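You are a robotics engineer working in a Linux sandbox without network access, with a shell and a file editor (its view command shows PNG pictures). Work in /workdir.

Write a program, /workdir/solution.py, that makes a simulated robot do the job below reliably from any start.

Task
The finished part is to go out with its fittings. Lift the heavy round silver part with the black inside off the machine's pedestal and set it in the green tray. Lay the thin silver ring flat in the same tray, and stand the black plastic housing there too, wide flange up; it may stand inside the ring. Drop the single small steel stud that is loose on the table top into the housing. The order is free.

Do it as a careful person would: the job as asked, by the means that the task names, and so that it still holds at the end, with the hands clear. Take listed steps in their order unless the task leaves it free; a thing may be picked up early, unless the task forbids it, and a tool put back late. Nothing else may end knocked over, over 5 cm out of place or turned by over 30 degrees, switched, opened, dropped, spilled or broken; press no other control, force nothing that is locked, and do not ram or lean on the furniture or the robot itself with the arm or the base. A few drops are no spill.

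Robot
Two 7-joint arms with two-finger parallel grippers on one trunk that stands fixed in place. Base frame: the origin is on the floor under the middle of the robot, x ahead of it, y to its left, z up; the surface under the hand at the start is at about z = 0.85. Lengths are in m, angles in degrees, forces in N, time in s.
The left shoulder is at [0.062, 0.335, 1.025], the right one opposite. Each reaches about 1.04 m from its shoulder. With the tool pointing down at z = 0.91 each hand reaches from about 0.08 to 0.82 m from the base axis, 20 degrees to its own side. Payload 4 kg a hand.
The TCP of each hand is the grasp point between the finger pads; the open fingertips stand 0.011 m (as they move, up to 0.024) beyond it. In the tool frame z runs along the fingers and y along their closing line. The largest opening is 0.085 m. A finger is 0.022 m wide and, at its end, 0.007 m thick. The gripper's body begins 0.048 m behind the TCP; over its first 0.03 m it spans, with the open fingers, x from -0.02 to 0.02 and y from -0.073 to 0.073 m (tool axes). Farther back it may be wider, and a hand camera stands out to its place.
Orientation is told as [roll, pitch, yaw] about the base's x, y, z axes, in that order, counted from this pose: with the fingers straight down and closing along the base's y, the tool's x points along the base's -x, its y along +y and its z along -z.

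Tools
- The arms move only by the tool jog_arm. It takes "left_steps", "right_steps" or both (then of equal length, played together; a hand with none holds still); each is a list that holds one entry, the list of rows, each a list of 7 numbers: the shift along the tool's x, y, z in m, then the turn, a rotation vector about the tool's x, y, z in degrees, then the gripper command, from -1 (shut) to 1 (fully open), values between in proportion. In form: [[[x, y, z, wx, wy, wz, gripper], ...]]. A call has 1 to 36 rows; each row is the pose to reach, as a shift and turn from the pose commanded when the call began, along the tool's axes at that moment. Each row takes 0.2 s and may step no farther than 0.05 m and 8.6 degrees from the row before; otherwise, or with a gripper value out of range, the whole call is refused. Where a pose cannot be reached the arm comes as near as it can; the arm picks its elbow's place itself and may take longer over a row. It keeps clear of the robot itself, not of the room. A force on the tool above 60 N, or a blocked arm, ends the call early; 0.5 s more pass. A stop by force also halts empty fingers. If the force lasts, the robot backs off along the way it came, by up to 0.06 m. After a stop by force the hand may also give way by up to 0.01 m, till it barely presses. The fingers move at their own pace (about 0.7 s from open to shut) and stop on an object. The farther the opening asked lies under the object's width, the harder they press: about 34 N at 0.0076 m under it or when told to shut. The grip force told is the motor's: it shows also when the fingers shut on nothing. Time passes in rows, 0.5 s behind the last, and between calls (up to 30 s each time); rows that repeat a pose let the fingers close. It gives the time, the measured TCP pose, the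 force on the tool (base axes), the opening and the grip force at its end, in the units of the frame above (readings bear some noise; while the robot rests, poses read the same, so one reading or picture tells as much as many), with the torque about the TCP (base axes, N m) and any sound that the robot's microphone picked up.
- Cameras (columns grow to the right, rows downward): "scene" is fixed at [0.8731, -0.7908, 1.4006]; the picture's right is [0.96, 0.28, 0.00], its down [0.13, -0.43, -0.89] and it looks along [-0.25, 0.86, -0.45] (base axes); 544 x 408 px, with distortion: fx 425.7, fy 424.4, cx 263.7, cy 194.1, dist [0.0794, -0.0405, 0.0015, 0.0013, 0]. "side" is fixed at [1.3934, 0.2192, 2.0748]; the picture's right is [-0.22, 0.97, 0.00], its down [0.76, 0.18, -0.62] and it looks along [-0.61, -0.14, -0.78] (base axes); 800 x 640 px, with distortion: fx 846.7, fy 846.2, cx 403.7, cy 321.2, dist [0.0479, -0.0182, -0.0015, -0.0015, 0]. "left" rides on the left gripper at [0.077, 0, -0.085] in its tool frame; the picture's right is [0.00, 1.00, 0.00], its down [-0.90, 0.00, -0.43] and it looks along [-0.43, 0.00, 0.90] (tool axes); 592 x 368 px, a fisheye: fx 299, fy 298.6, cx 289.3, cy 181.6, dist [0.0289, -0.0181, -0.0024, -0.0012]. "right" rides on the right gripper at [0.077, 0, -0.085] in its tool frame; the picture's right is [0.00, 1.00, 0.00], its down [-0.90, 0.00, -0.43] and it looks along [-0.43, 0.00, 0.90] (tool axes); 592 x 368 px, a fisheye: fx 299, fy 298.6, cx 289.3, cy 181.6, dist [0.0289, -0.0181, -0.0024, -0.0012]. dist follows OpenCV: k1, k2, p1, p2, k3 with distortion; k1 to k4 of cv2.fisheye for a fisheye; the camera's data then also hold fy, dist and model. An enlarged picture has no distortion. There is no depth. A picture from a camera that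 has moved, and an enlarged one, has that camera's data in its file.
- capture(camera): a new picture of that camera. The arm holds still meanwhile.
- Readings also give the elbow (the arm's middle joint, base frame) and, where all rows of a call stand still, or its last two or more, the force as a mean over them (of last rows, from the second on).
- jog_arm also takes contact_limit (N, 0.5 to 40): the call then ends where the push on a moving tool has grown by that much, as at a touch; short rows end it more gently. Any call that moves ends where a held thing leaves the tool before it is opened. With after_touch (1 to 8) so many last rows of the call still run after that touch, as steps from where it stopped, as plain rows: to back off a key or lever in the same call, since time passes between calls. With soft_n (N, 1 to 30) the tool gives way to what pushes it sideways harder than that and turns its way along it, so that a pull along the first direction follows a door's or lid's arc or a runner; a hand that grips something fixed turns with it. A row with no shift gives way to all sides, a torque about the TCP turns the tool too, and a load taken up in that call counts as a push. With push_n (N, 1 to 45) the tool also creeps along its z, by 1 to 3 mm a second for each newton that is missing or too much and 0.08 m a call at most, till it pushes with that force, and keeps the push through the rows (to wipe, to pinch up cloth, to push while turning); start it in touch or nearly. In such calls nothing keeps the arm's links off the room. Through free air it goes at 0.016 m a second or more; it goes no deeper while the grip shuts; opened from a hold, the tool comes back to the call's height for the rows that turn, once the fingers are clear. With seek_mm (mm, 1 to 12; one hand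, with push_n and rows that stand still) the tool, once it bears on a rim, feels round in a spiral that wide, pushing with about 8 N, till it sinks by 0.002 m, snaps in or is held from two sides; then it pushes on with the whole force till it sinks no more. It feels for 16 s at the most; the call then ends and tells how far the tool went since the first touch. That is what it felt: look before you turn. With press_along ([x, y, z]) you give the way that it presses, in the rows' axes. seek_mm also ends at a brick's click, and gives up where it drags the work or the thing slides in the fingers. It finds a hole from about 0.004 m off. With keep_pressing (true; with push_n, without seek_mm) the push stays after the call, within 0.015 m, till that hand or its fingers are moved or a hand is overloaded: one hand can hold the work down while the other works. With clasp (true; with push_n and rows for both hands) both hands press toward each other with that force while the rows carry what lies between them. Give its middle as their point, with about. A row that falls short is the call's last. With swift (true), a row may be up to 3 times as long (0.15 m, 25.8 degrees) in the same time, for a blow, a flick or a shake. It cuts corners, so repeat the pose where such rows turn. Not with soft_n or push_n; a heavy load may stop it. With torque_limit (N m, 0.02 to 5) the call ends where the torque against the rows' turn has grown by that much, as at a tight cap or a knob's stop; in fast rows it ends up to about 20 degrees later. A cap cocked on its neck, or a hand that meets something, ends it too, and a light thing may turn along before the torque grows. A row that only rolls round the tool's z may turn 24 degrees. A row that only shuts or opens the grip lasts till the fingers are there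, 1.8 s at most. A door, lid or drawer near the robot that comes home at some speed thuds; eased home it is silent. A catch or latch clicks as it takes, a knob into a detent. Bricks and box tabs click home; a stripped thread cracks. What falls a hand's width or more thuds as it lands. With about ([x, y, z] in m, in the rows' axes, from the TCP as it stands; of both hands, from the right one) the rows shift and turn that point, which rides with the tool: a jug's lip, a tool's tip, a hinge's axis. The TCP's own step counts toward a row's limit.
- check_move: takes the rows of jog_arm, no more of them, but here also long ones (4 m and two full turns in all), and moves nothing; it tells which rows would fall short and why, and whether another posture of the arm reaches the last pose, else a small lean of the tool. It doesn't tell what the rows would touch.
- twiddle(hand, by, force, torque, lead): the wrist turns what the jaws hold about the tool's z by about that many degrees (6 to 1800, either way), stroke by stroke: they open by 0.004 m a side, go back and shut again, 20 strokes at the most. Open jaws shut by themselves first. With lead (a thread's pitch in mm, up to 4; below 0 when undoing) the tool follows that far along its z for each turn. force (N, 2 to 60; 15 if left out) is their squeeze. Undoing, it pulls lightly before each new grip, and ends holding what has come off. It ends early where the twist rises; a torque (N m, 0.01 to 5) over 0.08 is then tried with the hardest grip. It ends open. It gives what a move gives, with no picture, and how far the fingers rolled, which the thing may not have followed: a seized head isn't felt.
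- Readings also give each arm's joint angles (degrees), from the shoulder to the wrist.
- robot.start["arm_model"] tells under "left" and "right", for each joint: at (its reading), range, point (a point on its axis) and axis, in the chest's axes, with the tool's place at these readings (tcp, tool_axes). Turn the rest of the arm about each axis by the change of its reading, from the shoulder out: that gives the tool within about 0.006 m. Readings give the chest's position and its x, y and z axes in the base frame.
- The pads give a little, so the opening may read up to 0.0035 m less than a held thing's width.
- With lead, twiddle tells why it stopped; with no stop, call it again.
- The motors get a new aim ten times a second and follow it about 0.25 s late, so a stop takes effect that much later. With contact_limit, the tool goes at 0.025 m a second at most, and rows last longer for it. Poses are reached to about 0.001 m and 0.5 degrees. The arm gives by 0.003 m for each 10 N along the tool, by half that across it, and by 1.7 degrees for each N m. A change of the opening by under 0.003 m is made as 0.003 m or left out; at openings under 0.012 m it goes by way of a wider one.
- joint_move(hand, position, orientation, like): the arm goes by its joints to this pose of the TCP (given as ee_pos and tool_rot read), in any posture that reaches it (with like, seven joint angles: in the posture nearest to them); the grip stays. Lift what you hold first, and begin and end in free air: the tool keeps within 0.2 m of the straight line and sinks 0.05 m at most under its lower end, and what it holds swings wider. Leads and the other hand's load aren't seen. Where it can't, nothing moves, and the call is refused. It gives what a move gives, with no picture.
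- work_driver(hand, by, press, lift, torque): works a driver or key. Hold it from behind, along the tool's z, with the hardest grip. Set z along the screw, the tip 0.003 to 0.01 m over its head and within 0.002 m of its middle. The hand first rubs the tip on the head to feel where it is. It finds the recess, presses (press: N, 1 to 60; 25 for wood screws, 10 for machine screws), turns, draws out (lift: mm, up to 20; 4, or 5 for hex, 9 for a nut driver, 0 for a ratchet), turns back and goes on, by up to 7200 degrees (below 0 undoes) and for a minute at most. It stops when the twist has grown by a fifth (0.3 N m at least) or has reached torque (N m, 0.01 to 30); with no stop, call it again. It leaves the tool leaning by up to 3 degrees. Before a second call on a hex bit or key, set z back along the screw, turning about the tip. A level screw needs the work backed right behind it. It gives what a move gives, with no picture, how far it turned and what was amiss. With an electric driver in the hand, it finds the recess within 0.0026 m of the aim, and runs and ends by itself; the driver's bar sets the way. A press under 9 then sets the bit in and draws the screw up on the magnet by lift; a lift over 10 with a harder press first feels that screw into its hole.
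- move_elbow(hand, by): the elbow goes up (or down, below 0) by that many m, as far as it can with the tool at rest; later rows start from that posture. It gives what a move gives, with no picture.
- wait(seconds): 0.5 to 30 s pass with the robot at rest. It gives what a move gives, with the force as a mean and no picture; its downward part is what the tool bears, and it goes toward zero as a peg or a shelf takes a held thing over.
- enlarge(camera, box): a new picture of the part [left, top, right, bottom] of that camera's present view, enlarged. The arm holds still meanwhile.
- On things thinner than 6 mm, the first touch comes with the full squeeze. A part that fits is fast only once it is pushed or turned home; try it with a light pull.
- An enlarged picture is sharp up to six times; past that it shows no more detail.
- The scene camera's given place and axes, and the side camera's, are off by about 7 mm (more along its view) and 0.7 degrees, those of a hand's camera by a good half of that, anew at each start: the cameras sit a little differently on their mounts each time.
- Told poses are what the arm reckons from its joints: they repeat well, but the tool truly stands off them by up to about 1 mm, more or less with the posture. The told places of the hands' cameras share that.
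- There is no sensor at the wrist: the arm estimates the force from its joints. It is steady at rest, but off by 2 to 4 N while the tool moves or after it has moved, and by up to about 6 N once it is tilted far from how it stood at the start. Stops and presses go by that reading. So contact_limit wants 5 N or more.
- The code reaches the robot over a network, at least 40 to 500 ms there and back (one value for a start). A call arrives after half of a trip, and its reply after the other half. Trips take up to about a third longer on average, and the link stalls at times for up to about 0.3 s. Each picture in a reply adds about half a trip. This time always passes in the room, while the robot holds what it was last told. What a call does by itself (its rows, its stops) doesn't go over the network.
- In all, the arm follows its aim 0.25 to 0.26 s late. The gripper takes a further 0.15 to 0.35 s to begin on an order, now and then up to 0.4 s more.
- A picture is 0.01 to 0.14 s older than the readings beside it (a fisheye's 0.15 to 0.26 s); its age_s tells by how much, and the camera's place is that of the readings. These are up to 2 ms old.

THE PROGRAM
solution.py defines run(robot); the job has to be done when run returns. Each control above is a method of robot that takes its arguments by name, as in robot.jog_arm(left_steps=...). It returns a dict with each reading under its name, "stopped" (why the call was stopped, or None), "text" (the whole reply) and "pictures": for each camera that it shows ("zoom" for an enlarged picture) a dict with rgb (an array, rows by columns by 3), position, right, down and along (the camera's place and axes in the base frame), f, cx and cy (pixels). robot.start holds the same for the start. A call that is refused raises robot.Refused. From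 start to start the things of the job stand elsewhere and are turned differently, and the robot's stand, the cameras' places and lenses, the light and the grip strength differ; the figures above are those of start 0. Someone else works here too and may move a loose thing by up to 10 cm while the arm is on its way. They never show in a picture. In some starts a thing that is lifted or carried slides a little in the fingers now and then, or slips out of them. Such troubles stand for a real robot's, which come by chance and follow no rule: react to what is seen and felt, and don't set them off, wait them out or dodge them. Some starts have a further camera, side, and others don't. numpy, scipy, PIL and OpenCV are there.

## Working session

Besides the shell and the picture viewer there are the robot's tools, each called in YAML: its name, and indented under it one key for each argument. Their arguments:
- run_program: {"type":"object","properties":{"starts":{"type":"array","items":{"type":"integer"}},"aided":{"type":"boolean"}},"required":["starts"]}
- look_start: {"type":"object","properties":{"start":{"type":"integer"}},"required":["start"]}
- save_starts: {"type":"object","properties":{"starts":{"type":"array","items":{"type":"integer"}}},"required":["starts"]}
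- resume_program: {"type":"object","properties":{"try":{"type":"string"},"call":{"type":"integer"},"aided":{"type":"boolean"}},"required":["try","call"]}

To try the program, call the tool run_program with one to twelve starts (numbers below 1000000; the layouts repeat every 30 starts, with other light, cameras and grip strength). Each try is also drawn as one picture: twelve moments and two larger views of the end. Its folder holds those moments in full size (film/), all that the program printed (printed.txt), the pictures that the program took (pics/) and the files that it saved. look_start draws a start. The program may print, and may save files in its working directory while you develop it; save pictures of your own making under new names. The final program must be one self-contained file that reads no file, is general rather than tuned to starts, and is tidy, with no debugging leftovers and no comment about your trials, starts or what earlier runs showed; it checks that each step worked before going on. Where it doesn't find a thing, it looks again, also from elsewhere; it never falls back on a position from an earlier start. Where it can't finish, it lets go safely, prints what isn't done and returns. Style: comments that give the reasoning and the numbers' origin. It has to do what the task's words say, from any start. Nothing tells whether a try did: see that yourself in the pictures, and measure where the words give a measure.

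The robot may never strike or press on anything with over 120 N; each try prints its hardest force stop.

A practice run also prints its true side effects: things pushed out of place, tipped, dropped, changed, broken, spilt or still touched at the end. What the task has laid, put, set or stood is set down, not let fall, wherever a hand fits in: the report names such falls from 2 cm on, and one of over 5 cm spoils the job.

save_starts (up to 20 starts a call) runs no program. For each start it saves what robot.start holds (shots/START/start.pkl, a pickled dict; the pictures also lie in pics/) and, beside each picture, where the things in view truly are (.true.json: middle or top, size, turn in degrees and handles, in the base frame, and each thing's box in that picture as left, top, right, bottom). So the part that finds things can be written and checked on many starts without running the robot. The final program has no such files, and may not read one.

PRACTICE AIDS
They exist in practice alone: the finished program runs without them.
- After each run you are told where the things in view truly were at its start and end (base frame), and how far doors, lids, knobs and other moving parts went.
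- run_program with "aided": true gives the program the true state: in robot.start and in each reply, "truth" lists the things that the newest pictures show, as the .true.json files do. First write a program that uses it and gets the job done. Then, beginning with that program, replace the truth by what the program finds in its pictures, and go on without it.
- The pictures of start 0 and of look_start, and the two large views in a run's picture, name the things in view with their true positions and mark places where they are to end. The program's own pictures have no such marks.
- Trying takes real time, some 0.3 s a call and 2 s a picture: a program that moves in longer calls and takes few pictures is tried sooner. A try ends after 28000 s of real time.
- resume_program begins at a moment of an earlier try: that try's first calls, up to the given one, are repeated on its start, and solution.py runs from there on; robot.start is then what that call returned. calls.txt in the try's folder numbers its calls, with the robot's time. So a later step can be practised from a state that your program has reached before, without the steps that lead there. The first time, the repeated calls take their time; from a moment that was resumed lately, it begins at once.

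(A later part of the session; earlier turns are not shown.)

run_program:
  starts: [60,61,62,63,65,66,67,68,69,70,71,73]
  aided: true

```text
start 60: the program ran to its end; ended at 684 s after 411 calls; force stops 0; side effects: none; picture: runs/033_start60/film.png
truly, at the start (base frame, m): round part middle [0.93, -0.135, 0.992], turned -90.0 degrees; outfeed tray top [0.415, 0.0, 0.854], turned -90.0 degrees; bezel ring middle [0.635, -0.253, 0.865], turned 176.0 degrees; plastic housing middle [0.488, 0.345, 0.9], turned -15.0 degrees; spare stud middle [0.395, -0.335, 0.86], turned -17.0 degrees; outfeed tray middle [0.415, 0.0, 0.862], turned -90.0 degrees
truly, at the end (base frame, m): round part middle [0.414, -0.089, 0.896], turned 13.0 degrees; outfeed tray top [0.416, 0.0, 0.854], turned -90.0 degrees; bezel ring middle [0.423, 0.065, 0.869], turned -121.0 degrees; plastic housing middle [0.413, 0.09, 0.904], turned -15.0 degrees; spare stud middle [0.416, 0.089, 0.868], turned -27.0 degrees
truly, parts that move: first chain link turns from -4 (shut) to 46 (open) degrees: 1.5 at the start, 1.5 to 2.7 on the way, 2.7 at the end; second chain link turns from -4 (shut) to 46 (open) degrees: -1.7 at the start, -4 to -1.7 on the way, -4 at the end; third chain link turns from -4 (shut) to 46 (open) degrees: 44.4 at the start, 44.4 to 45.5 on the way, 45.5 at the end; eighth chain link turns from -4 (shut) to 46 (open) degrees: 0 at the start, 0 to 0 on the way, 0 at the end; ninth chain link turns from -4 (shut) to 46 (open) degrees: 0 at the start, 0 to 0 on the way, 0 at the end; seventh chain link turns from -4 (shut) to 46 (open) degrees: -0 at the start, -0 to -0 on the way, -0 at the end; fourth chain link turns from -4 (shut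) to 46 (open) degrees: 45.6 at the start, 45.6 to 45.6 on the way, 45.6 at the end; tenth chain link turns from -4 (shut) to 46 (open) degrees: 0 at the start, 0 to 0 on the way, -0 at the end
Not done: the round part is not in the tray

start 61: the program ran to its end; ended at 522 s after 326 calls; force stops 0; side effects: none; picture: runs/033_start61/film.png
truly, at the start (base frame, m): round part middle [0.93, -0.134, 0.992], turned -90.0 degrees; outfeed tray top [0.412, 0.0, 0.854], turned -90.0 degrees; bezel ring middle [0.642, -0.12, 0.865], turned -90.0 degrees; plastic housing middle [0.422, 0.326, 0.9], turned -167.0 degrees; spare stud middle [0.317, -0.261, 0.86], turned -112.0 degrees; outfeed tray middle [0.412, 0.0, 0.862], turned -90.0 degrees
truly, at the end (base frame, m): round part middle [0.411, -0.086, 0.884], turned -56.0 degrees; outfeed tray top [0.412, 0.0, 0.854], turned -90.0 degrees; bezel ring middle [0.412, 0.081, 0.869], turned -40.0 degrees; plastic housing middle [0.41, 0.093, 0.904], turned -174.0 degrees; spare stud middle [0.405, 0.093, 0.868], turned -124.0 degrees
truly, parts that move: first chain link turns from -4 (shut) to 46 (open) degrees: 1.5 at the start, 1.5 to 2.7 on the way, 2.7 at the end; second chain link turns from -4 (shut) to 46 (open) degrees: -1.7 at the start, -4 to -1.7 on the way, -4 at the end; third chain link turns from -4 (shut) to 46 (open) degrees: 44.4 at the start, 44.4 to 45.4 on the way, 45.4 at the end; ninth chain link turns from -4 (shut) to 46 (open) degrees: 0 at the start, 0 to 0 on the way, 0 at the end; eighth chain link turns from -4 (shut) to 46 (open) degrees: 0 at the start, 0 to 0 on the way, 0 at the end; tenth chain link turns from -4 (shut) to 46 (open) degrees: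 0 at the start, 0 to 0 on the way, 0 at the end; seventh chain link turns from -4 (shut) to 46 (open) degrees: -0 at the start, -0 to -0 on the way, -0 at the end; fourth chain link turns from -4 (shut) to 46 (open) degrees: 45.6 at the start, 45.6 to 45.6 on the way, 45.6 at the end

start 62: the program ran to its end; ended at 753 s after 436 calls; force stops 0; side effects: none; picture: runs/033_start62/film.png
truly, at the start (base frame, m): round part middle [0.93, -0.085, 0.992], turned -90.0 degrees; outfeed tray top [0.421, 0.05, 0.854], turned -90.0 degrees; bezel ring middle [0.645, -0.162, 0.865], turned -83.0 degrees; plastic housing middle [0.307, 0.354, 0.9], turned 88.0 degrees; spare stud middle [0.294, -0.398, 0.86], turned -142.0 degrees; outfeed tray middle [0.421, 0.05, 0.862], turned -90.0 degrees
truly, at the end (base frame, m): round part middle [0.419, -0.039, 0.895], turned -43.0 degrees; outfeed tray top [0.421, 0.05, 0.854], turned -90.0 degrees; bezel ring middle [0.421, 0.133, 0.869], turned -29.0 degrees; plastic housing middle [0.417, 0.151, 0.904], turned 14.0 degrees; spare stud middle [0.435, -0.023, 0.864], turned -125.0 degrees
truly, parts that move: first chain link turns from -4 (shut) to 46 (open) degrees: 1.5 at the start, 1.5 to 2.7 on the way, 2.7 at the end; second chain link turns from -4 (shut) to 46 (open) degrees: -1.7 at the start, -4 to -1.7 on the way, -4 at the end; third chain link turns from -4 (shut) to 46 (open) degrees: 44.4 at the start, 44.4 to 45.4 on the way, 45.4 at the end; ninth chain link turns from -4 (shut) to 46 (open) degrees: 0 at the start, 0 to 0 on the way, 0 at the end; eighth chain link turns from -4 (shut) to 46 (open) degrees: 0 at the start, 0 to 0 on the way, 0 at the end; tenth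 chain link turns from -4 (shut) to 46 (open) degrees: 0 at the start, 0 to 0 on the way, 0 at the end; seventh chain link turns from -4 (shut) to 46 (open) degrees: -0 at the start, -0 to -0 on the way, -0 at the end; fourth chain link turns from -4 (shut) to 46 (open) degrees: 45.6 at the start, 45.6 to 45.6 on the way, 45.6 at the end
Not done: the stud was not found
Not done: the round part is not in the tray

start 63: the program ran to its end; ended at 385 s after 220 calls; force stops 0; side effects: none; picture: runs/033_start63/film.png
truly, at the start (base frame, m): round part middle [0.93, -0.185, 0.992], turned -90.0 degrees; outfeed tray top [0.419, -0.05, 0.854], turned -90.0 degrees; bezel ring middle [0.642, -0.152, 0.865], turned 92.0 degrees; plastic housing middle [0.374, 0.299, 0.9], turned -13.0 degrees; spare stud middle [0.312, -0.412, 0.86], turned 13.0 degrees; outfeed tray middle [0.419, -0.05, 0.862], turned -90.0 degrees
truly, at the end (base frame, m): round part middle [0.415, -0.139, 0.884], turned 0.0 degrees; outfeed tray top [0.419, -0.05, 0.854], turned -90.0 degrees; bezel ring middle [0.421, 0.032, 0.869], turned 145.0 degrees; plastic housing middle [0.421, 0.039, 0.904], turned -15.0 degrees; spare stud middle [0.424, 0.036, 0.868], turned 40.0 degrees
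truly, parts that move: first chain link turns from -4 (shut) to 46 (open) degrees: 1.5 at the start, 1.5 to 2.7 on the way, 2.7 at the end; second chain link turns from -4 (shut) to 46 (open) degrees: -1.7 at the start, -4 to -1.7 on the way, -4 at the end; third chain link turns from -4 (shut) to 46 (open) degrees: 44.4 at the start, 44.4 to 45.4 on the way, 45.4 at the end; fourth chain link turns from -4 (shut) to 46 (open) degrees: 45.6 at the start, 45.6 to 45.6 on the way, 45.6 at the end; eighth chain link turns from -4 (shut) to 46 (open) degrees: 0 at the start, 0 to 0 on the way, 0 at the end; seventh chain link turns from -4 (shut) to 46 (open) degrees: -0 at the start, -0 to -0 on the way, -0 at the end; ninth chain link turns from -4 (shut) to 46 (open) degrees: 0 at the start, 0 to 0 on the way, 0 at the end; sixth chain link turns from -4 (shut) to 46 (open) degrees: 44.5 at the start, 44.5 to 44.7 on the way, 44.7 at the end

start 65: the program ran to its end; ended at 941 s after 636 calls; force stops 0; side effects: none; picture: runs/033_start65/film.png
truly, at the start (base frame, m): round part middle [0.93, -0.135, 0.992], turned -90.0 degrees; outfeed tray top [0.399, 0.0, 0.854], turned -90.0 degrees; bezel ring middle [0.628, -0.25, 0.865], turned 175.0 degrees; plastic housing middle [0.368, 0.355, 0.9], turned -86.0 degrees; spare stud middle [0.276, -0.227, 0.86], turned -45.0 degrees; outfeed tray middle [0.399, 0.0, 0.862], turned -90.0 degrees
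truly, at the end (base frame, m): round part middle [0.392, -0.095, 0.895], turned 15.0 degrees; outfeed tray top [0.399, 0.0, 0.854], turned -90.0 degrees; bezel ring middle [0.401, 0.078, 0.869], turned -117.0 degrees; plastic housing middle [0.404, 0.084, 0.904], turned -113.0 degrees; spare stud middle [0.404, -0.08, 0.864], turned -39.0 degrees
truly, parts that move: first chain link turns from -4 (shut) to 46 (open) degrees: 1.5 at the start, 1.5 to 2.7 on the way, 2.7 at the end; second chain link turns from -4 (shut) to 46 (open) degrees: -1.7 at the start, -4 to -1.7 on the way, -4 at the end; third chain link turns from -4 (shut) to 46 (open) degrees: 44.4 at the start, 44.4 to 45.4 on the way, 45.4 at the end; eighth chain link turns from -4 (shut) to 46 (open) degrees: 0 at the start, 0 to 0 on the way, 0 at the end; fourth chain link turns from -4 (shut) to 46 (open) degrees: 45.6 at the start, 45.6 to 45.6 on the way, 45.6 at the end; ninth chain link turns from -4 (shut) to 46 (open) degrees: 0 at the start, 0 to 0 on the way, 0 at the end; seventh chain link turns from -4 (shut) to 46 (open) degrees: -0 at the start, -0 to -0 on the way, -0 at the end; tenth chain link turns from -4 (shut) to 46 (open) degrees: 0 at the start, 0 to 0 on the way, 0 at the end
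Not done: the housing does not stand in the tray
Not done: the housing does not stand in the tray
Not done: the round part is not in the tray

start 66: the program ran to its end; ended at 442 s after 221 calls; force stops 0; side effects: none; picture: runs/033_start66/film.png
truly, at the start (base frame, m): round part middle [0.93, -0.085, 0.992], turned -90.0 degrees; outfeed tray top [0.408, 0.05, 0.854], turned -90.0 degrees; bezel ring middle [0.638, -0.07, 0.865], turned -90.0 degrees; plastic housing middle [0.432, 0.37, 0.9], turned 178.0 degrees; spare stud middle [0.433, -0.328, 0.86], turned 56.0 degrees; outfeed tray middle [0.408, 0.05, 0.862], turned -90.0 degrees
truly, at the end (base frame, m): round part middle [0.404, -0.04, 0.884], turned 3.0 degrees; outfeed tray top [0.408, 0.05, 0.854], turned -90.0 degrees; bezel ring middle [0.411, 0.132, 0.869], turned -38.0 degrees; plastic housing middle [0.409, 0.134, 0.904], turned 178.0 degrees; spare stud middle [0.398, 0.13, 0.864], turned 96.0 degrees; outfeed tray middle [0.408, 0.05, 0.862], turned -90.0 degrees
truly, parts that move: first chain link turns from -4 (shut) to 46 (open) degrees: 1.5 at the start, 1.5 to 2.7 on the way, 2.7 at the end; second chain link turns from -4 (shut) to 46 (open) degrees: -1.7 at the start, -4 to -1.7 on the way, -4 at the end; third chain link turns from -4 (shut) to 46 (open) degrees: 44.4 at the start, 44.4 to 45.4 on the way, 45.4 at the end; ninth chain link turns from -4 (shut) to 46 (open) degrees: 0 at the start, 0 to 0 on the way, 0 at the end; eighth chain link turns from -4 (shut) to 46 (open) degrees: 0 at the start, 0 to 0 on the way, 0 at the end; tenth chain link turns from -4 (shut) to 46 (open) degrees: 0 at the start, 0 to 0 on the way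, 0 at the end; seventh chain link turns from -4 (shut) to 46 (open) degrees: -0 at the start, -0 to -0 on the way, -0 at the end; fourth chain link turns from -4 (shut) to 46 (open) degrees: 45.6 at the start, 45.6 to 45.6 on the way, 45.6 at the end

start 67: the program ran to its end; ended at 383 s after 247 calls; force stops 0; side effects: none; picture: runs/033_start67/film.png
truly, at the start (base frame, m): round part middle [0.93, -0.135, 0.992], turned -90.0 degrees; outfeed tray top [0.309, 0.0, 0.854], turned -90.0 degrees; bezel ring middle [0.548, -0.103, 0.865], turned 6.0 degrees; plastic housing middle [0.346, 0.309, 0.9], turned -167.0 degrees; spare stud middle [0.397, -0.49, 0.86], turned 109.0 degrees; outfeed tray middle [0.309, 0.0, 0.862], turned -90.0 degrees
truly, at the end (base frame, m): round part middle [0.305, -0.089, 0.884], turned -32.0 degrees; outfeed tray top [0.309, 0.0, 0.854], turned -90.0 degrees; bezel ring middle [0.311, 0.083, 0.869], turned 60.0 degrees; plastic housing middle [0.31, 0.084, 0.904], turned -173.0 degrees; spare stud middle [0.306, 0.085, 0.868], turned 114.0 degrees
truly, parts that move: first chain link turns from -4 (shut) to 46 (open) degrees: 1.5 at the start, 1.5 to 2.7 on the way, 2.7 at the end; second chain link turns from -4 (shut) to 46 (open) degrees: -1.7 at the start, -4 to -1.7 on the way, -4 at the end; third chain link turns from -4 (shut) to 46 (open) degrees: 44.4 at the start, 44.4 to 45.4 on the way, 45.4 at the end; eighth chain link turns from -4 (shut) to 46 (open) degrees: 0 at the start, 0 to 0 on the way, 0 at the end; ninth chain link turns from -4 (shut) to 46 (open) degrees: 0 at the start, 0 to 0 on the way, 0 at the end; seventh chain link turns from -4 (shut) to 46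 (open) degrees: -0 at the start, -0 to -0 on the way, -0 at the end; fourth chain link turns from -4 (shut) to 46 (open) degrees: 45.6 at the start, 45.6 to 45.6 on the way, 45.6 at the end; tenth chain link turns from -4 (shut) to 46 (open) degrees: 0 at the start, 0 to 0 on the way, 0 at the end

start 68: the program ran to its end; ended at 453 s after 237 calls; force stops 0; side effects: none; picture: runs/033_start68/film.png
truly, at the start (base frame, m): round part middle [0.93, -0.134, 0.992], turned -90.0 degrees; outfeed tray top [0.406, 0.0, 0.854], turned -90.0 degrees; bezel ring middle [0.636, -0.12, 0.865], turned -90.0 degrees; plastic housing middle [0.38, 0.316, 0.9], turned 10.0 degrees; spare stud middle [0.316, -0.383, 0.86], turned -43.0 degrees; outfeed tray middle [0.406, 0.0, 0.862], turned -90.0 degrees
truly, at the end (base frame, m): round part middle [0.402, -0.09, 0.884], turned 4.0 degrees; outfeed tray top [0.406, 0.0, 0.854], turned -90.0 degrees; bezel ring middle [0.409, 0.08, 0.869], turned -38.0 degrees; plastic housing middle [0.405, 0.088, 0.904], turned 9.0 degrees; spare stud middle [0.409, 0.087, 0.868], turned -62.0 degrees
truly, parts that move: first chain link turns from -4 (shut) to 46 (open) degrees: 1.5 at the start, 1.5 to 2.7 on the way, 2.7 at the end; second chain link turns from -4 (shut) to 46 (open) degrees: -1.7 at the start, -4 to -1.7 on the way, -4 at the end; third chain link turns from -4 (shut) to 46 (open) degrees: 44.4 at the start, 44.4 to 45.4 on the way, 45.4 at the end; eighth chain link turns from -4 (shut) to 46 (open) degrees: 0 at the start, 0 to 0 on the way, 0 at the end; ninth chain link turns from -4 (shut) to 46 (open) degrees: 0 at the start, 0 to 0 on the way, 0 at the end; seventh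 chain link turns from -4 (shut) to 46 (open) degrees: -0 at the start, -0 to -0 on the way, -0 at the end; fourth chain link turns from -4 (shut) to 46 (open) degrees: 45.6 at the start, 45.6 to 45.6 on the way, 45.6 at the end; tenth chain link turns from -4 (shut) to 46 (open) degrees: 0 at the start, 0 to 0 on the way, 0 at the end

start 69: the program ran to its end; ended at 453 s after 240 calls; force stops 0; side effects: none; picture: runs/033_start69/film.png
truly, at the start (base frame, m): round part middle [0.93, -0.184, 0.992], turned -90.0 degrees; outfeed tray top [0.429, -0.05, 0.854], turned -90.0 degrees; bezel ring middle [0.646, -0.256, 0.865], turned 93.0 degrees; plastic housing middle [0.428, 0.232, 0.9], turned 174.0 degrees; spare stud middle [0.309, -0.321, 0.86], turned 0.0 degrees; outfeed tray middle [0.429, -0.05, 0.862], turned -90.0 degrees
truly, at the end (base frame, m): round part middle [0.426, -0.138, 0.884], turned -2.0 degrees; outfeed tray top [0.429, -0.05, 0.854], turned -90.0 degrees; bezel ring middle [0.429, 0.033, 0.869], turned 147.0 degrees; plastic housing middle [0.427, 0.035, 0.904], turned 173.0 degrees; spare stud middle [0.457, 0.032, 0.868], turned 141.0 degrees
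truly, parts that move: first chain link turns from -4 (shut) to 46 (open) degrees: 1.5 at the start, 1.5 to 2.7 on the way, 2.7 at the end; second chain link turns from -4 (shut) to 46 (open) degrees: -1.7 at the start, -4 to -1.7 on the way, -4 at the end; third chain link turns from -4 (shut) to 46 (open) degrees: 44.4 at the start, 44.4 to 45.4 on the way, 45.4 at the end; fourth chain link turns from -4 (shut) to 46 (open) degrees: 45.6 at the start, 45.6 to 45.6 on the way, 45.6 at the end; eighth chain link turns from -4 (shut) to 46 (open) degrees: 0 at the start, 0 to 0 on the way, 0 at the end; seventh chain link turns from -4 (shut) to 46 (open) degrees: -0 at the start, -0 to -0 on the way, -0 at the end; ninth chain link turns from -4 (shut) to 46 (open) degrees: 0 at the start, 0 to 0 on the way, 0 at the end; sixth chain link turns from -4 (shut) to 46 (open) degrees: 44.5 at the start, 44.5 to 44.7 on the way, 44.7 at the end

start 70: the program ran to its end; ended at 414 s after 243 calls; force stops 0; side effects: none; picture: runs/033_start70/film.png
truly, at the start (base frame, m): round part middle [0.98, -0.085, 0.992], turned -90.0 degrees; outfeed tray top [0.359, 0.05, 0.854], turned -90.0 degrees; bezel ring middle [0.627, -0.115, 0.865], turned -6.0 degrees; plastic housing middle [0.387, 0.376, 0.9], turned 178.0 degrees; spare stud middle [0.543, -0.351, 0.86], turned -24.0 degrees; outfeed tray middle [0.359, 0.05, 0.862], turned -90.0 degrees
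truly, at the end (base frame, m): round part middle [0.355, -0.038, 0.884], turned 11.0 degrees; outfeed tray top [0.359, 0.05, 0.854], turned -90.0 degrees; bezel ring middle [0.361, 0.132, 0.869], turned 47.0 degrees; plastic housing middle [0.359, 0.134, 0.904], turned 176.0 degrees; spare stud middle [0.347, 0.147, 0.864], turned 27.0 degrees; outfeed tray middle [0.359, 0.05, 0.862], turned -90.0 degrees
truly, parts that move: first chain link turns from -4 (shut) to 46 (open) degrees: 1.5 at the start, 1.5 to 2.7 on the way, 2.7 at the end; second chain link turns from -4 (shut) to 46 (open) degrees: -1.7 at the start, -4 to -1.7 on the way, -4 at the end; third chain link turns from -4 (shut) to 46 (open) degrees: 44.4 at the start, 44.4 to 45.4 on the way, 45.4 at the end; eighth chain link turns from -4 (shut) to 46 (open) degrees: 0 at the start, 0 to 0 on the way, 0 at the end; ninth chain link turns from -4 (shut) to 46 (open) degrees: 0 at the start, 0 to 0 on the way, 0 at the end; seventh chain link turns from -4 (shut) to 46 (open) degrees: -0 at the start, -0 to -0 on the way, -0 at the end; tenth chain link turns from -4 (shut) to 46 (open) degrees: 0 at the start, 0 to 0 on the way, 0 at the end; fourth chain link turns from -4 (shut) to 46 (open) degrees: 45.6 at the start, 45.6 to 45.6 on the way, 45.6 at the end

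start 71: the program ran to its end; ended at 429 s after 221 calls; force stops 0; side effects: none; picture: runs/033_start71/film.png
truly, at the start (base frame, m): round part middle [0.93, -0.134, 0.992], turned -90.0 degrees; outfeed tray top [0.344, 0.0, 0.854], turned -90.0 degrees; bezel ring middle [0.599, -0.228, 0.865], turned -88.0 degrees; plastic housing middle [0.476, 0.289, 0.9], turned 171.0 degrees; spare stud middle [0.421, -0.49, 0.86], turned 159.0 degrees; outfeed tray middle [0.344, 0.0, 0.862], turned -90.0 degrees
truly, at the end (base frame, m): round part middle [0.34, -0.09, 0.884], turned 20.0 degrees; outfeed tray top [0.344, 0.0, 0.854], turned -90.0 degrees; bezel ring middle [0.346, 0.083, 0.869], turned -35.0 degrees; plastic housing middle [0.342, 0.085, 0.904], turned 166.0 degrees; spare stud middle [0.331, 0.093, 0.864], turned -114.0 degrees
truly, parts that move: first chain link turns from -4 (shut) to 46 (open) degrees: 1.5 at the start, 1.5 to 2.7 on the way, 2.7 at the end; second chain link turns from -4 (shut) to 46 (open) degrees: -1.7 at the start, -4 to -1.7 on the way, -4 at the end; third chain link turns from -4 (shut) to 46 (open) degrees: 44.4 at the start, 44.4 to 45.4 on the way, 45.4 at the end; eighth chain link turns from -4 (shut) to 46 (open) degrees: 0 at the start, 0 to 0 on the way, 0 at the end; ninth chain link turns from -4 (shut) to 46 (open) degrees: 0 at the start, 0 to 0 on the way, 0 at the end; seventh chain link turns from -4 (shut) to 46 (open) degrees: -0 at the start, -0 to -0 on the way, -0 at the end; fourth chain link turns from -4 (shut) to 46 (open) degrees: 45.6 at the start, 45.6 to 45.6 on the way, 45.6 at the end; tenth chain link turns from -4 (shut) to 46 (open) degrees: 0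 at the start, 0 to 0 on the way, 0 at the end

start 73: the program ran to its end; ended at 424 s after 263 calls; force stops 0; side effects: none; picture: runs/033_start73/film.png
truly, at the start (base frame, m): round part middle [0.93, -0.135, 0.992], turned -90.0 degrees; outfeed tray top [0.415, 0.0, 0.854], turned -90.0 degrees; bezel ring middle [0.64, -0.248, 0.865], turned 175.0 degrees; plastic housing middle [0.402, 0.308, 0.9], turned 174.0 degrees; spare stud middle [0.417, -0.207, 0.86], turned 104.0 degrees; outfeed tray middle [0.415, 0.0, 0.862], turned -90.0 degrees
truly, at the end (base frame, m): round part middle [0.414, -0.089, 0.884], turned 7.0 degrees; outfeed tray top [0.415, 0.0, 0.854], turned -90.0 degrees; bezel ring middle [0.417, 0.08, 0.869], turned -120.0 degrees; plastic housing middle [0.413, 0.084, 0.904], turned 172.0 degrees; spare stud middle [0.413, 0.085, 0.864], turned 66.0 degrees
truly, parts that move: first chain link turns from -4 (shut) to 46 (open) degrees: 1.5 at the start, 1.5 to 2.7 on the way, 2.7 at the end; second chain link turns from -4 (shut) to 46 (open) degrees: -1.7 at the start, -4 to -1.7 on the way, -4 at the end; third chain link turns from -4 (shut) to 46 (open) degrees: 44.4 at the start, 44.4 to 45.6 on the way, 45.6 at the end; eighth chain link turns from -4 (shut) to 46 (open) degrees: 0 at the start, 0 to 0 on the way, 0 at the end; ninth chain link turns from -4 (shut) to 46 (open) degrees: 0 at the start, 0 to 0 on the way, 0 at the end; seventh chain link turns from -4 (shut) to 46 (open) degrees: -0 at the start, -0 to -0 on the way, -0 at the end; fourth chain link turns from -4 (shut) to 46 (open) degrees: 45.6 at the start, 45.6 to 45.6 on the way, 45.6 at the end; tenth chain link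 turns from -4 (shut) to 46 (open) degrees: 0 at the start, 0 to 0 on the way, -0 at the end
```

```bash
cd /workdir && cat src/job.py
```

```text
# ---------------------------------------------------------------------------------------------------- the job

ATTEMPTS = 5
FAR, NEAR = 0.27, 0.16  # from the TCP to what is looked at
# The tray is 0.344 long inside. The ring (0.168 across) with the housing in it takes one half, the part (0.15) the other.
RING_RADIUS, PART_RADIUS = 0.084, 0.075
RING_PLACE, HOUSING_PLACE, PART_PLACE = (np.array([along, 0, TRAY_FLOOR]) for along in (0.082, 0.087, -0.089))
CARRY = 0.046            # a thing's foot is carried this far over the table: 22 mm over the tray's rim, and no long fall
MACHINE = 0.73           # the x at which the machine begins, with its cable chain
CHAIN_TOP, PEDESTAL = 0.944, 0.962
HUB, HUB_LEAN = 0.04 * UP, 47    # where the fingers hold the part's hub; leaned more, they lie on its rim and miss it
HUB_WIDTHS = 0.059, 0.066         # the hub reads 0.062; less, and the fingers have only its rounded edge
HOMEWARD = 203           # the azimuth from the pedestal along which the load on the right shoulder falls fastest


def on_machine(point):
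    return point[0] > MACHINE and point[2] > CHAIN_TOP - 0.02


def on_table(*spots):
    return [upright(at(spot, TABLE)) for spot in spots]


def best_sighting(view, shape, surface, radius):
    """The thing's pose in one picture, or None."""
    pose, share = best_fit([view], shape, search(view, shape, surface, radius, 3), TILTED)
    note("sighting", shape.name, pose, share)
    return pose if share > 0.5 else None


def tray_in(view, middle):
    """The tray's pose in one picture, with its x toward the robot's left, or None."""
    tray = fit([view], TRAY, TRAY.whole, search(view, TRAY, *on_table(middle), 0.22, 1)[0], TURNED, (0.012, 0.006, 0.003))
    return upright(tray.origin, tray.yaw % 180) if support([view], TRAY, tray) > 0.3 else None


def unmoved(view, shape, pose):
    seen = fit([view], shape, shape.whole, pose, SHIFTED)
    note("unmoved", shape.name, seen, round(support([view], shape, seen), 2), round(apart(seen.origin, pose.origin), 4))
    return apart(seen.origin, pose.origin) < 0.005 and support([view], shape, seen) > 0.4


def hoses_inside(views, ring):
    """Whether both views show yellow hose within the ring."""
    inside = plan_grid(ring(RING.middle), 0.068, 0.001)
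    yellow = np.min([view.sample("yellow", inside) for view in views], 0) > 0.25
    return np.any(yellow & (np.linalg.norm(inside - ring(RING.middle), axis=-1) < 0.068))


def lifted(pose):
    return upright(at(pose.origin, TABLE + CARRY), pose.yaw)


def with_yaw(pose, yaw):
    """The pose turned about its own axis."""
    return pose @ turned(yaw - pose.yaw)


class Job:
    def __init__(self, robot):
        self.right, self.left = Arm(robot, "right"), Arm(robot, "left")
        self.tray = None
        self.poses = {}       # where each thing was last
        self.pedestal = None

    def other(self, arm):
        return self.left if arm is self.right else self.right

    # ------------------------------------------------------------------------------------------------ the tray

    def calibrate(self, arm):
        """Find the tray and how the hand's camera sits, from four views at different turns and heights."""
        self.other(arm).stand_by()
        for spot in ([0.36, 0], [0.36, 0.12 * arm.outward], [0.44, -0.08 * arm.outward]):
            views = [arm.look_at(at(spot, TABLE + TRAY_RIM), 180, FAR)]
            tray = tray_in(views[0], spot)
            if tray is None:
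                continue
            views.append(arm.look_at(tray([-0.11 * arm.outward, -0.04, TRAY_RIM]), 180, 0.13))
            views.append(arm.look_at(tray([0.13 * arm.outward, 0, TRAY_RIM]), arm.rolls[0], 0.09))
            views.append(arm.look_at(tray([0, 0.03, TRAY_RIM]), arm.rolls[1], FAR))
            tray = fit(views, TRAY, TRAY.whole, tray, TURNED, (0.016, 0.008, 0.004, 0.002, 0.002), calibrate=True)
            note("calibrated", TRAY.name, tray, views[0].mount, support(views, TRAY, tray))
            if support(views, TRAY, tray) > 0.75:
                arm.mount, self.tray = views[0].mount, tray
                return
        raise Trouble("the green tray was not found")

    def watch_tray(self, arm):
        """Follow the tray if green shows well outside it. The view is from afar, so small differences are left alone."""
        view = arm.look()
        grid = plan_grid(self.tray(TRAY.middle), 0.3, 0.002)
        stray = np.sum((view.sample("green", grid) > 0.25) & (self.wall_distance(grid) > 0.03))
        if stray > 100:
            self.tray = tray_in(view, self.tray.origin) or self.tray
            note("watch", TRAY.name, self.tray, stray)

    def wall_distance(self, points):
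        """Level distance from the middle of the tray's 8 mm wall; below zero inside."""
        beyond = np.abs(self.tray.local(points)[..., :2]) - (TRAY_ROOM + 0.004)
        return np.linalg.norm(np.maximum(beyond, 0), axis=-1) + np.minimum(beyond.max(-1), 0)

    def floor_under(self, point):
        return PEDESTAL if on_machine(point) else TABLE + TRAY_FLOOR * (self.wall_distance(point) < 0)

    def squeeze(self, hand, opening):
        """By how much the fingertips come nearer than 4 mm to the tray's wall."""
        corners = [[x, side * (opening / 2 + y), fingertip(opening)] for x in (-0.011, 0.011) for y in (0, 0.008) for side in (-1, 1)]
        return max(0.008 - np.abs(self.wall_distance(hand(corners))).min(), 0)

    def in_tray(self, pose, radius):
        return pose.tilt < 0.1 and self.wall_distance(pose.origin) < -radius

    # ------------------------------------------------------------------------------------------------ finding

    def measure(self, views, shape, guess):
        """A thing's pose from enlarged views, or None. It may lie on something, as on the tray's rim. What is level
        within the fit's scatter counts as level."""
        middle = guess(shape.middle)
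        foot = at(middle, self.floor_under(guess.origin))
        starts = [guess] + [upright(foot, yaw) for yaw in shape.turns[::3]]
        starts += [search(views[0], shape, upright(foot + height * UP), 0.03, 1)[0] for height in (0, TRAY_RIM / 2, TRAY_RIM)]
        pose, share = best_fit(views, shape, [best_fit(views, shape, starts, TILTED)[0]], TILTED)
        note("measured", shape.name, pose, share)
        if share < 0.6:
            return None
        floor = self.floor_under(pose.origin)
        if pose.tilt < 4.5 and abs(pose.origin[2] - floor) < 0.007:
            pose = fit(views, shape, shape.whole, upright(at(pose(shape.middle), floor), pose.yaw), SHIFTED)
        self.poses[shape] = pose
        if shape is RING and hoses_inside(views, pose):
            raise Trouble("the ring lies round hoses that go into the table, and cannot be taken without undoing them")
        return pose

    def find(self, arm, shape, surfaces):
        """Look where the thing was last, then on the other surfaces, each from two sides; measure it from close by."""
        last = on_table(np.minimum(self.poses[shape].origin, [0.66, 1, 1])) if shape in self.poses else []
        for surface in last + surfaces:
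            for roll in arm.rolls[::-1]:
                guess = best_sighting(arm.look_at(surface(shape.middle), roll, FAR), shape, surface, 0.22)
                if guess:
                    middle = guess(shape.middle)
                    pose = self.measure([arm.zoom(arm.look_at(middle, r, NEAR), middle, 0.11) for r in arm.rolls], shape, guess)
                    if pose:
                        return pose
        raise Trouble(f"the {shape.name} was not found")

    # ------------------------------------------------------------------------------------------------ handling

    def grasp(self, arm, hand, widths, short=0.005):
        """Feel the way to the pose `hand`, or to a touch at most `short` before it, and shut. False, with the fingers
        open and back where they were, if they do not stop at a width within `widths`."""
        start, opening = arm.aim, arm.opening
        if arm.feel(hand, touch=7) < short:
            arm.jaws(0)
            if widths[0] < arm.width < widths[1]:
                return True
            arm.jaws(opening)
        arm.move(start, step=0.01)
        return False

    def pick(self, arm, thing, grip, opening, hover, widths, still_there, short=0.005):
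        """Go to `hover` over a thing, see that nobody has moved it meanwhile, and grasp it."""
        arm.opening = opening
        return arm.travel(thing @ grip.raised(hover)) and still_there(arm.look()) and self.grasp(arm, thing @ grip, widths, short)

    def carry(self, arm, *hands):
        """Move gently with a thing in the fingers. False if it is gone or the hand was stopped."""
        held = arm.width
        return arm.move(*hands, step=0.015, turn=4) and arm.width > held / 2

    def in_hand(self, arm, shape, grip):
        """The grip as it is now, since things slide in the fingers."""
        expected = arm.hand @ grip.inverse()
        views = [arm.zoom(arm.look(), expected(shape.middle), 0.1)]
        pose, share = best_fit(views, shape, [refine(views, shape, expected, TILTED)], TILTED)
        note("in hand", shape.name, pose, share, pose(shape.middle) - expected(shape.middle))
        return with_yaw(pose, expected.yaw).inverse() @ arm.hand if share > 0.55 and shape is PART else grip

    def bring(self, arm, shape, grip, path, place, yaw):
        """Carry a thing through the poses `path` to over its place in the tray, and there aim it anew. Gives the grip."""

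        def over_place():
            return upright(at(self.tray(place), TABLE + CARRY), yaw)

        if all(self.carry(arm, pose @ grip) for pose in [*path, over_place()]):
            self.watch_tray(self.other(arm))
            grip = self.in_hand(arm, shape, grip)
            self.carry(arm, over_place() @ grip)
        return grip

    def set_down(self, arm, shape, grip, opening, rise, touch=8):
        """Set down what is still held, straight below the hand, and take the fingers up and away."""
        if arm.holds():
            foot = (arm.aim @ grip.inverse()).origin
            arm.feel(arm.aim.raised(self.floor_under(foot) - foot[2]), touch)
            arm.jaws(opening)
        self.poses[shape] = arm.hand @ grip.inverse()
        arm.move(arm.aim.raised(rise), step=0.01)

    # ------------------------------------------------------------------------------------------------ ring

    def ring_grip(self, side):
        """Across the wall, right down to its foot and leaning out like the domed wall: so the ring hangs level."""
        axes = tool(side - 90, 11, toward=side)
        return Pose(0.079 * unit(side) + 0.003 * UP - fingertip(0.025) * axes[:, 2], axes)

    def lay_ring(self):
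        arm = self.right
        self.left.stand_by()
        for _ in range(ATTEMPTS):
            ring = self.find(arm, RING, on_table([0.58, -0.18], [0.42, -0.33], self.tray.origin))
            self.watch_tray(self.left)
            if self.in_tray(ring, RING_RADIUS - 0.002) and self.tray.local(ring.origin)[0] > RING_PLACE[0] - 0.007:
                return

            # The side toward the robot keeps the hand off the machine; tabs and the tray's wall are in the way.
            def cost(way):
                on_tab = np.abs(wrap(way - ring.yaw - RING_TABS)).min() < 20
                return abs(way - 195) + 1000 * on_tab + 2e4 * self.squeeze(ring @ self.ring_grip(way - ring.yaw), 0.025)

            side = min(range(100, 276, 3), key=cost) - ring.yaw
            grip = self.ring_grip(side)
            if self.pick(arm, ring, grip, 0.025, 0.036, (0.004, 0.013), lambda view: unmoved(view, RING, ring)):
                # It comes in along the tray, clear of the hoses. There the outer finger has room only toward the middle.
                place, yaw = self.tray(RING_PLACE), min(self.tray.yaw + 160, 270) - side
                path = [lifted(ring), upright([place[0], min(ring.origin[1], place[1]), TABLE + CARRY], (ring.yaw + yaw) / 2)]
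                grip = self.bring(arm, RING, grip, path, RING_PLACE, yaw)
                self.set_down(arm, RING, grip, 0.025, 0.036)
        raise Trouble("the ring does not lie in the tray")

    # ------------------------------------------------------------------------------------------------ housing

    def stand_housing(self):
        arm = self.left
        self.right.stand_by()
        for _ in range(ATTEMPTS):
            housing = self.find(arm, HOUSING, on_table([0.40, 0.32], self.tray.origin, [0.35, 0.48]))
            self.watch_tray(self.right)
            if self.in_tray(housing, 0.04) and self.tray.local(housing.origin)[0] > RING_PLACE[0] - 0.008:
                return
            # One finger in the bore, one outside the rim, where the flange runs level across them.
            roll = 180 + housing.yaw % 180
            grip = Pose([0, -0.053, 0.065], tool(roll - housing.yaw))
            if self.pick(arm, housing, grip, 0.06, 0.075, (0.025, 0.05), lambda view: unmoved(view, HOUSING, housing)):
                # Its lug would stand in the part's way, so it is turned off the tray's middle.
                turns = np.arange(180, 360, 5) - roll
                turn = min(turns[np.abs(wrap(housing.yaw + turns + LUG_SIDE - self.tray.yaw)) < 115], key=abs)
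                grip = self.bring(arm, HOUSING, grip, [lifted(housing)], HOUSING_PLACE, housing.yaw + turn)
                self.set_down(arm, HOUSING, grip, 0.06, 0.075)
        raise Trouble("the housing does not stand in the tray")

    # ------------------------------------------------------------------------------------------------ stud

    def open_table(self, points):
        """Where a loose stud can be: not on the machine, its hoses and sensors, the tray's rim, or the other things."""
        x, y = points[..., 0], points[..., 1]
        free = (x < MACHINE) & ((x < 0.56) | (y < -0.09)) & (np.abs(self.wall_distance(points)) > 0.008)
        for shape, pose in self.poses.items():
            free &= np.linalg.norm((points - pose.origin)[..., :2], axis=-1) > shape.radius + 0.02
        return free

    def find_stud(self, spots):
        """The stud's head: a light spot that two close views agree on, and that stands off the surface."""
        arm = self.right
        for spot in spots:
            for roll in arm.rolls:
                grid = plan_grid(at(spot, TABLE + 0.012), 0.25, 0.001)
                score = light_spots(arm.look_at(at(spot, TABLE), roll, FAR), grid) * self.open_table(grid)
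                for peak in peaks(score, 2):
                    note("spot", STUD_NAME, upright(grid[peak]), score[peak])
                    head = self.measure_stud(grid[peak]) if score[peak] > 0.15 else None
                    if head is not None:
                        return head
        raise Trouble("the stud was not found")

    def measure_stud(self, guess):
        arm, floor = self.right, self.floor_under(guess)
        views = [arm.zoom(arm.look_at(guess, roll, 0.13), guess, 0.05) for roll in arm.rolls]
        found = []
        for height in np.arange(-0.004, 0.03, 0.002):
            grid = plan_grid(at(guess, floor + height), 0.04, 0.001)
            score = np.sqrt(np.prod([np.maximum(light_spots(view, grid), 0) for view in views], 0))
            found += [(score[peak], grid[peak]) for peak in peaks(score, 1)]
        score, head = max(found, key=lambda f: f[0])
        note("stud", STUD_NAME, upright(head), score)
        return head if score > 0.15 and 0.003 < head[2] - floor < 0.025 else None

    def stud_inside(self):
        """Look straight down the housing's tube for something small and light on its floor."""
        arm, floor = self.right, self.poses[HOUSING](TUBE + 0.012 * UP)
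        axes = tool(90, CAMERA_SLANT)
        arm.opening = FULL_OPENING
        arm.travel(Pose(floor + 0.25 * UP - axes @ CAMERA_AT, axes))
        grid = plan_grid(floor, 0.045, 0.001)
        light = cv2.GaussianBlur(arm.zoom(arm.look(), floor, 0.05).sample("light", grid), (5, 5), 1.2)
        small = cv2.morphologyEx(np.nan_to_num(light), cv2.MORPH_TOPHAT, cv2.getStructuringElement(cv2.MORPH_ELLIPSE, (17, 17)))
        score = np.sort(small[np.linalg.norm(grid - floor, axis=-1) < 0.03])[-30]
        note("inside", STUD_NAME, None, score)
        return score > 0.4

    def drop_stud(self):
        arm = self.right
        if HOUSING not in self.poses or self.poses[HOUSING].tilt > 20:
            raise Trouble("the stud has no standing housing to go into")
        self.left.stand_by()
        self.stud_inside()  # DEV
        spots = [[0.42, -0.28], [0.42, -0.48], [0.52, -0.12], self.tray(PART_PLACE)]
        for _ in range(ATTEMPTS):
            head = self.find_stud(spots)
            hands = [Pose(at(head, self.floor_under(head) + 0.0265), tool(roll)) for roll in (90, 0, 45, 135)]
            hand = min(hands, key=lambda hand: self.squeeze(hand, 0.05))

            def still_there(view):
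                return light_spots(view, plan_grid(head, 0.025, 0.001))[21:30, 21:30].max() > 0.1

            if not self.pick(arm, upright(np.zeros(3)), hand, 0.05, 0.036, (0.004, 0.024), still_there):
                continue
            # It is carried low as far as it can be, so that it would not bounce away if it slipped.
            housing = self.poses[HOUSING]
            beside = hand.moved_to(at(housing.origin - 0.17 * self.tray.axes[:, 0], TABLE + 0.06))
            above = hand.moved_to(at(housing([0, 0, 0.06] + TUBE / 2), CLEAR_HEIGHT))
            arrived = self.carry(arm, hand.moved_to(at(head, TABLE + 0.06)), beside, beside.moved_to(at(beside.origin, CLEAR_HEIGHT)), above)
            if arrived and unmoved(arm.look(), HOUSING, housing):
                if arm.feel(above.moved_to(at(above.origin, housing.origin[2] + 0.067)), touch=7) < 0.015:
                    arm.jaws(0.028)
                arm.move(above, step=0.01)
            spots = [arm.hand.origin] + spots
            if arm.holds():  # the housing is not where it was: put the stud by and find the housing anew
                self.carry(arm, beside.moved_to(at(beside.origin, CLEAR_HEIGHT)))
                arm.stand_by()
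                self.stand_housing()
                self.left.stand_by()
            elif self.stud_inside():
                return
        raise Trouble("the stud is not in the housing")

    # ------------------------------------------------------------------------------------------------ part
    # The pedestal stands so far out that only leaning fingers reach it, and the shoulder cannot quite lift the part there.
    # The shoulder is loaded least with the elbow swung inward, down to 1.18 m.

    def find_on_machine(self):
        """The part's pose on the machine, or None."""
        arm = self.right

        def look(point, back):
            arm.move(Pose(at(point - np.array([back, 0, 0]), 1.09), tool(0, HUB_LEAN)))
            return arm.look()

        arm.opening = FULL_OPENING
        if arm.aim.origin[0] < MACHINE:
            arm.travel(Pose([0.66, -0.11, 1.10], tool(0, 40)))
            arm.straighten(swing=45)
        for spot in np.array([[0.94, -0.11, PEDESTAL], [0.86, -0.12, PEDESTAL], [0.98, -0.15, PEDESTAL]]):
            view = look(spot, 0.14)
            guess = best_sighting(view, PART, upright(spot), 0.14)
            if guess and on_machine(guess.origin):
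                middle = guess(PART.middle)
                views = [arm.zoom(view, middle, 0.1)]
                views.append(arm.zoom(look(middle, 0.07), middle, 0.1))
                part = self.measure(views, PART, guess)
                if part and on_machine(part.origin):
                    arm.swing_elbow(1.18)
                    self.pedestal = part.origin if self.pedestal is None else self.pedestal
                    return part
        self.leave_machine()
        return None

    def leave_machine(self):
        """Straight back over the cable chain; then the fingers turn left, so that the wrist stays bent as the elbow
        comes up. False if the part is lost on the way."""
        arm = self.right
        _, y, z = arm.aim.origin
        held = self.carry(arm, Pose([0.75, y, z], tool(0, HUB_LEAN)), Pose([0.62, y, z], tool(35, HUB_LEAN)))
        if held and arm.elbow[2] < 1.35:
            arm.swing_elbow(1.38)
        return held

    def slide_part(self, part):
        """Where the hub is out of reach, take the part by its right wall and slide it to the front of the pedestal."""
        arm = self.right
        hand = Pose(part.origin + 0.0645 * unit(-102) - 0.004 * unit(-12) + 0.038 * UP, tool(-12, 52))
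        arm.jaws(0.03)
        arm.move(hand.raised(0.049), step=0.02)
        if self.grasp(arm, hand, (0.012, 0.028), short=0.02):
            arm.move(arm.aim.moved_to(arm.aim.origin + self.pedestal + 0.052 * unit(HOMEWARD) - part.origin), step=0.004)
            arm.jaws(0.03)
            arm.move(arm.aim.raised(0.038), step=0.01)

    def lift_off_machine(self, grip):
        """Keep pulling upward. While the hand does not follow, slide the part to the pedestal's edge (65 mm from its
        middle), and from there on also lean the hand further, which brings the wrist nearer to the shoulder."""
        arm = self.right
        top, lean, stuck = arm.hand.origin[2] + 0.042, HUB_LEAN + (arm.hand @ grip.inverse()).tilt, False
        for _ in range(20):
            to_edge = 0.055 - apart((arm.hand @ grip.inverse()).origin, self.pedestal)
            shift = stuck * np.clip(to_edge, 0.005, 0.025) * unit(HOMEWARD)
            lean = min(lean + 2.6 * (stuck and to_edge < 0.005), 70)
            arm.move(Pose(at(arm.aim.origin + shift, arm.hand.origin[2] + 0.012), tool(0, lean)), step=0.006)
            stuck = arm.hand.origin[2] < arm.aim.origin[2] - 0.005
            if arm.width < 0.05 or arm.hand.origin[2] > top:
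                break
        return arm.width > 0.05 and not stuck

    def take_from_machine(self, part):
        """Take the part by its hub with leaning fingers, which touch down 11 mm before the pose asked, and bring it."""
        arm = self.right
        part = with_yaw(part, 0)
        hand = part @ Pose([-0.0064, 0, 0.038], tool(0, HUB_LEAN))
        arm.jaws(0.069)
        if arm.move(hand.raised(0.045), step=0.02) and self.grasp(arm, hand, HUB_WIDTHS, short=0.016):
            grip = part.inverse() @ arm.hand
            if self.lift_off_machine(grip) and self.leave_machine():
                # In the tray the fingers point so that the wrist, 0.226 m behind them, is 0.42 m ahead with room to bend.
                yaw = np.degrees(np.arccos(np.clip((self.tray(PART_PLACE)[0] - 0.42) / 0.226, -0.6, 0.6)))
                low = lifted(arm.aim @ grip.inverse())
                grip = self.bring(arm, PART, grip, [low], PART_PLACE, yaw)
            self.set_down(arm, PART, grip, 0.072, 0.06, touch=22)

    def take_from_table(self, part):
        """Take the part by its hub with the fingers along its axis, each in a gap between two spokes, and bring it."""
        arm = self.right
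        roll = min(part.yaw + 90 + np.arange(-300, 300, 60), key=lambda roll: abs(roll - 20))
        grip = Pose(0.038 * UP, tool(roll - part.yaw))
        if self.pick(arm, part, grip, 0.074, 0.045, HUB_WIDTHS, lambda view: unmoved(view, PART, part), short=0.008):
            grip = part.inverse() @ arm.hand
            clear = part @ upright(0.025 * UP)  # if it leans on the chain, it comes away from it before it is levelled
            level = upright(at(clear(HUB) - [0.04 * (part.tilt > 20), 0, 0], max(clear.origin[2], TABLE + CARRY)), part.yaw)
            grip = self.bring(arm, PART, grip, [clear, level, lifted(level)], PART_PLACE, part.yaw)
            self.set_down(arm, PART, grip, 0.074, 0.05, touch=22)

    def set_part(self):
        arm = self.right
        self.left.stand_by()
        for _ in range(ATTEMPTS + 1):
            part = None
            if PART not in self.poses or self.poses[PART].origin[0] > MACHINE - 0.02:
                part = self.find_on_machine()
            if part is None:
                surfaces = on_table([0.6, -0.15], self.tray.origin)
                if self.pedestal is not None:  # fallen off the chain, 0.18 m before the pedestal, it leans against it
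                    surfaces.insert(0, Pose(at(self.pedestal - [0.215, 0.02, 0], TABLE + 0.053), spin([0, -45, 0])))
                part = self.find(arm, PART, surfaces)
            self.watch_tray(self.left)
            if self.in_tray(part, PART_RADIUS - 0.002):
                return
            if not on_machine(part.origin):
                self.take_from_table(part)
            elif part.origin[0] > 0.955:
                self.slide_part(part)
            else:
                self.take_from_machine(part)
        raise Trouble("the round part is not in the tray")


def run(robot):
    job = Job(robot)

    def attempt(step, *arguments):
        try:
            step(*arguments)
            return True
        except (Trouble, robot.Refused) as trouble:
            print("Not done:", trouble)
            return False

    if attempt(job.calibrate, job.left) and attempt(job.calibrate, job.right):
        for step in (job.lay_ring, job.stand_housing, job.drop_stud, job.set_part):
            attempt(step)
    for arm in (job.right, job.left):
        attempt(arm.stand_by)
```

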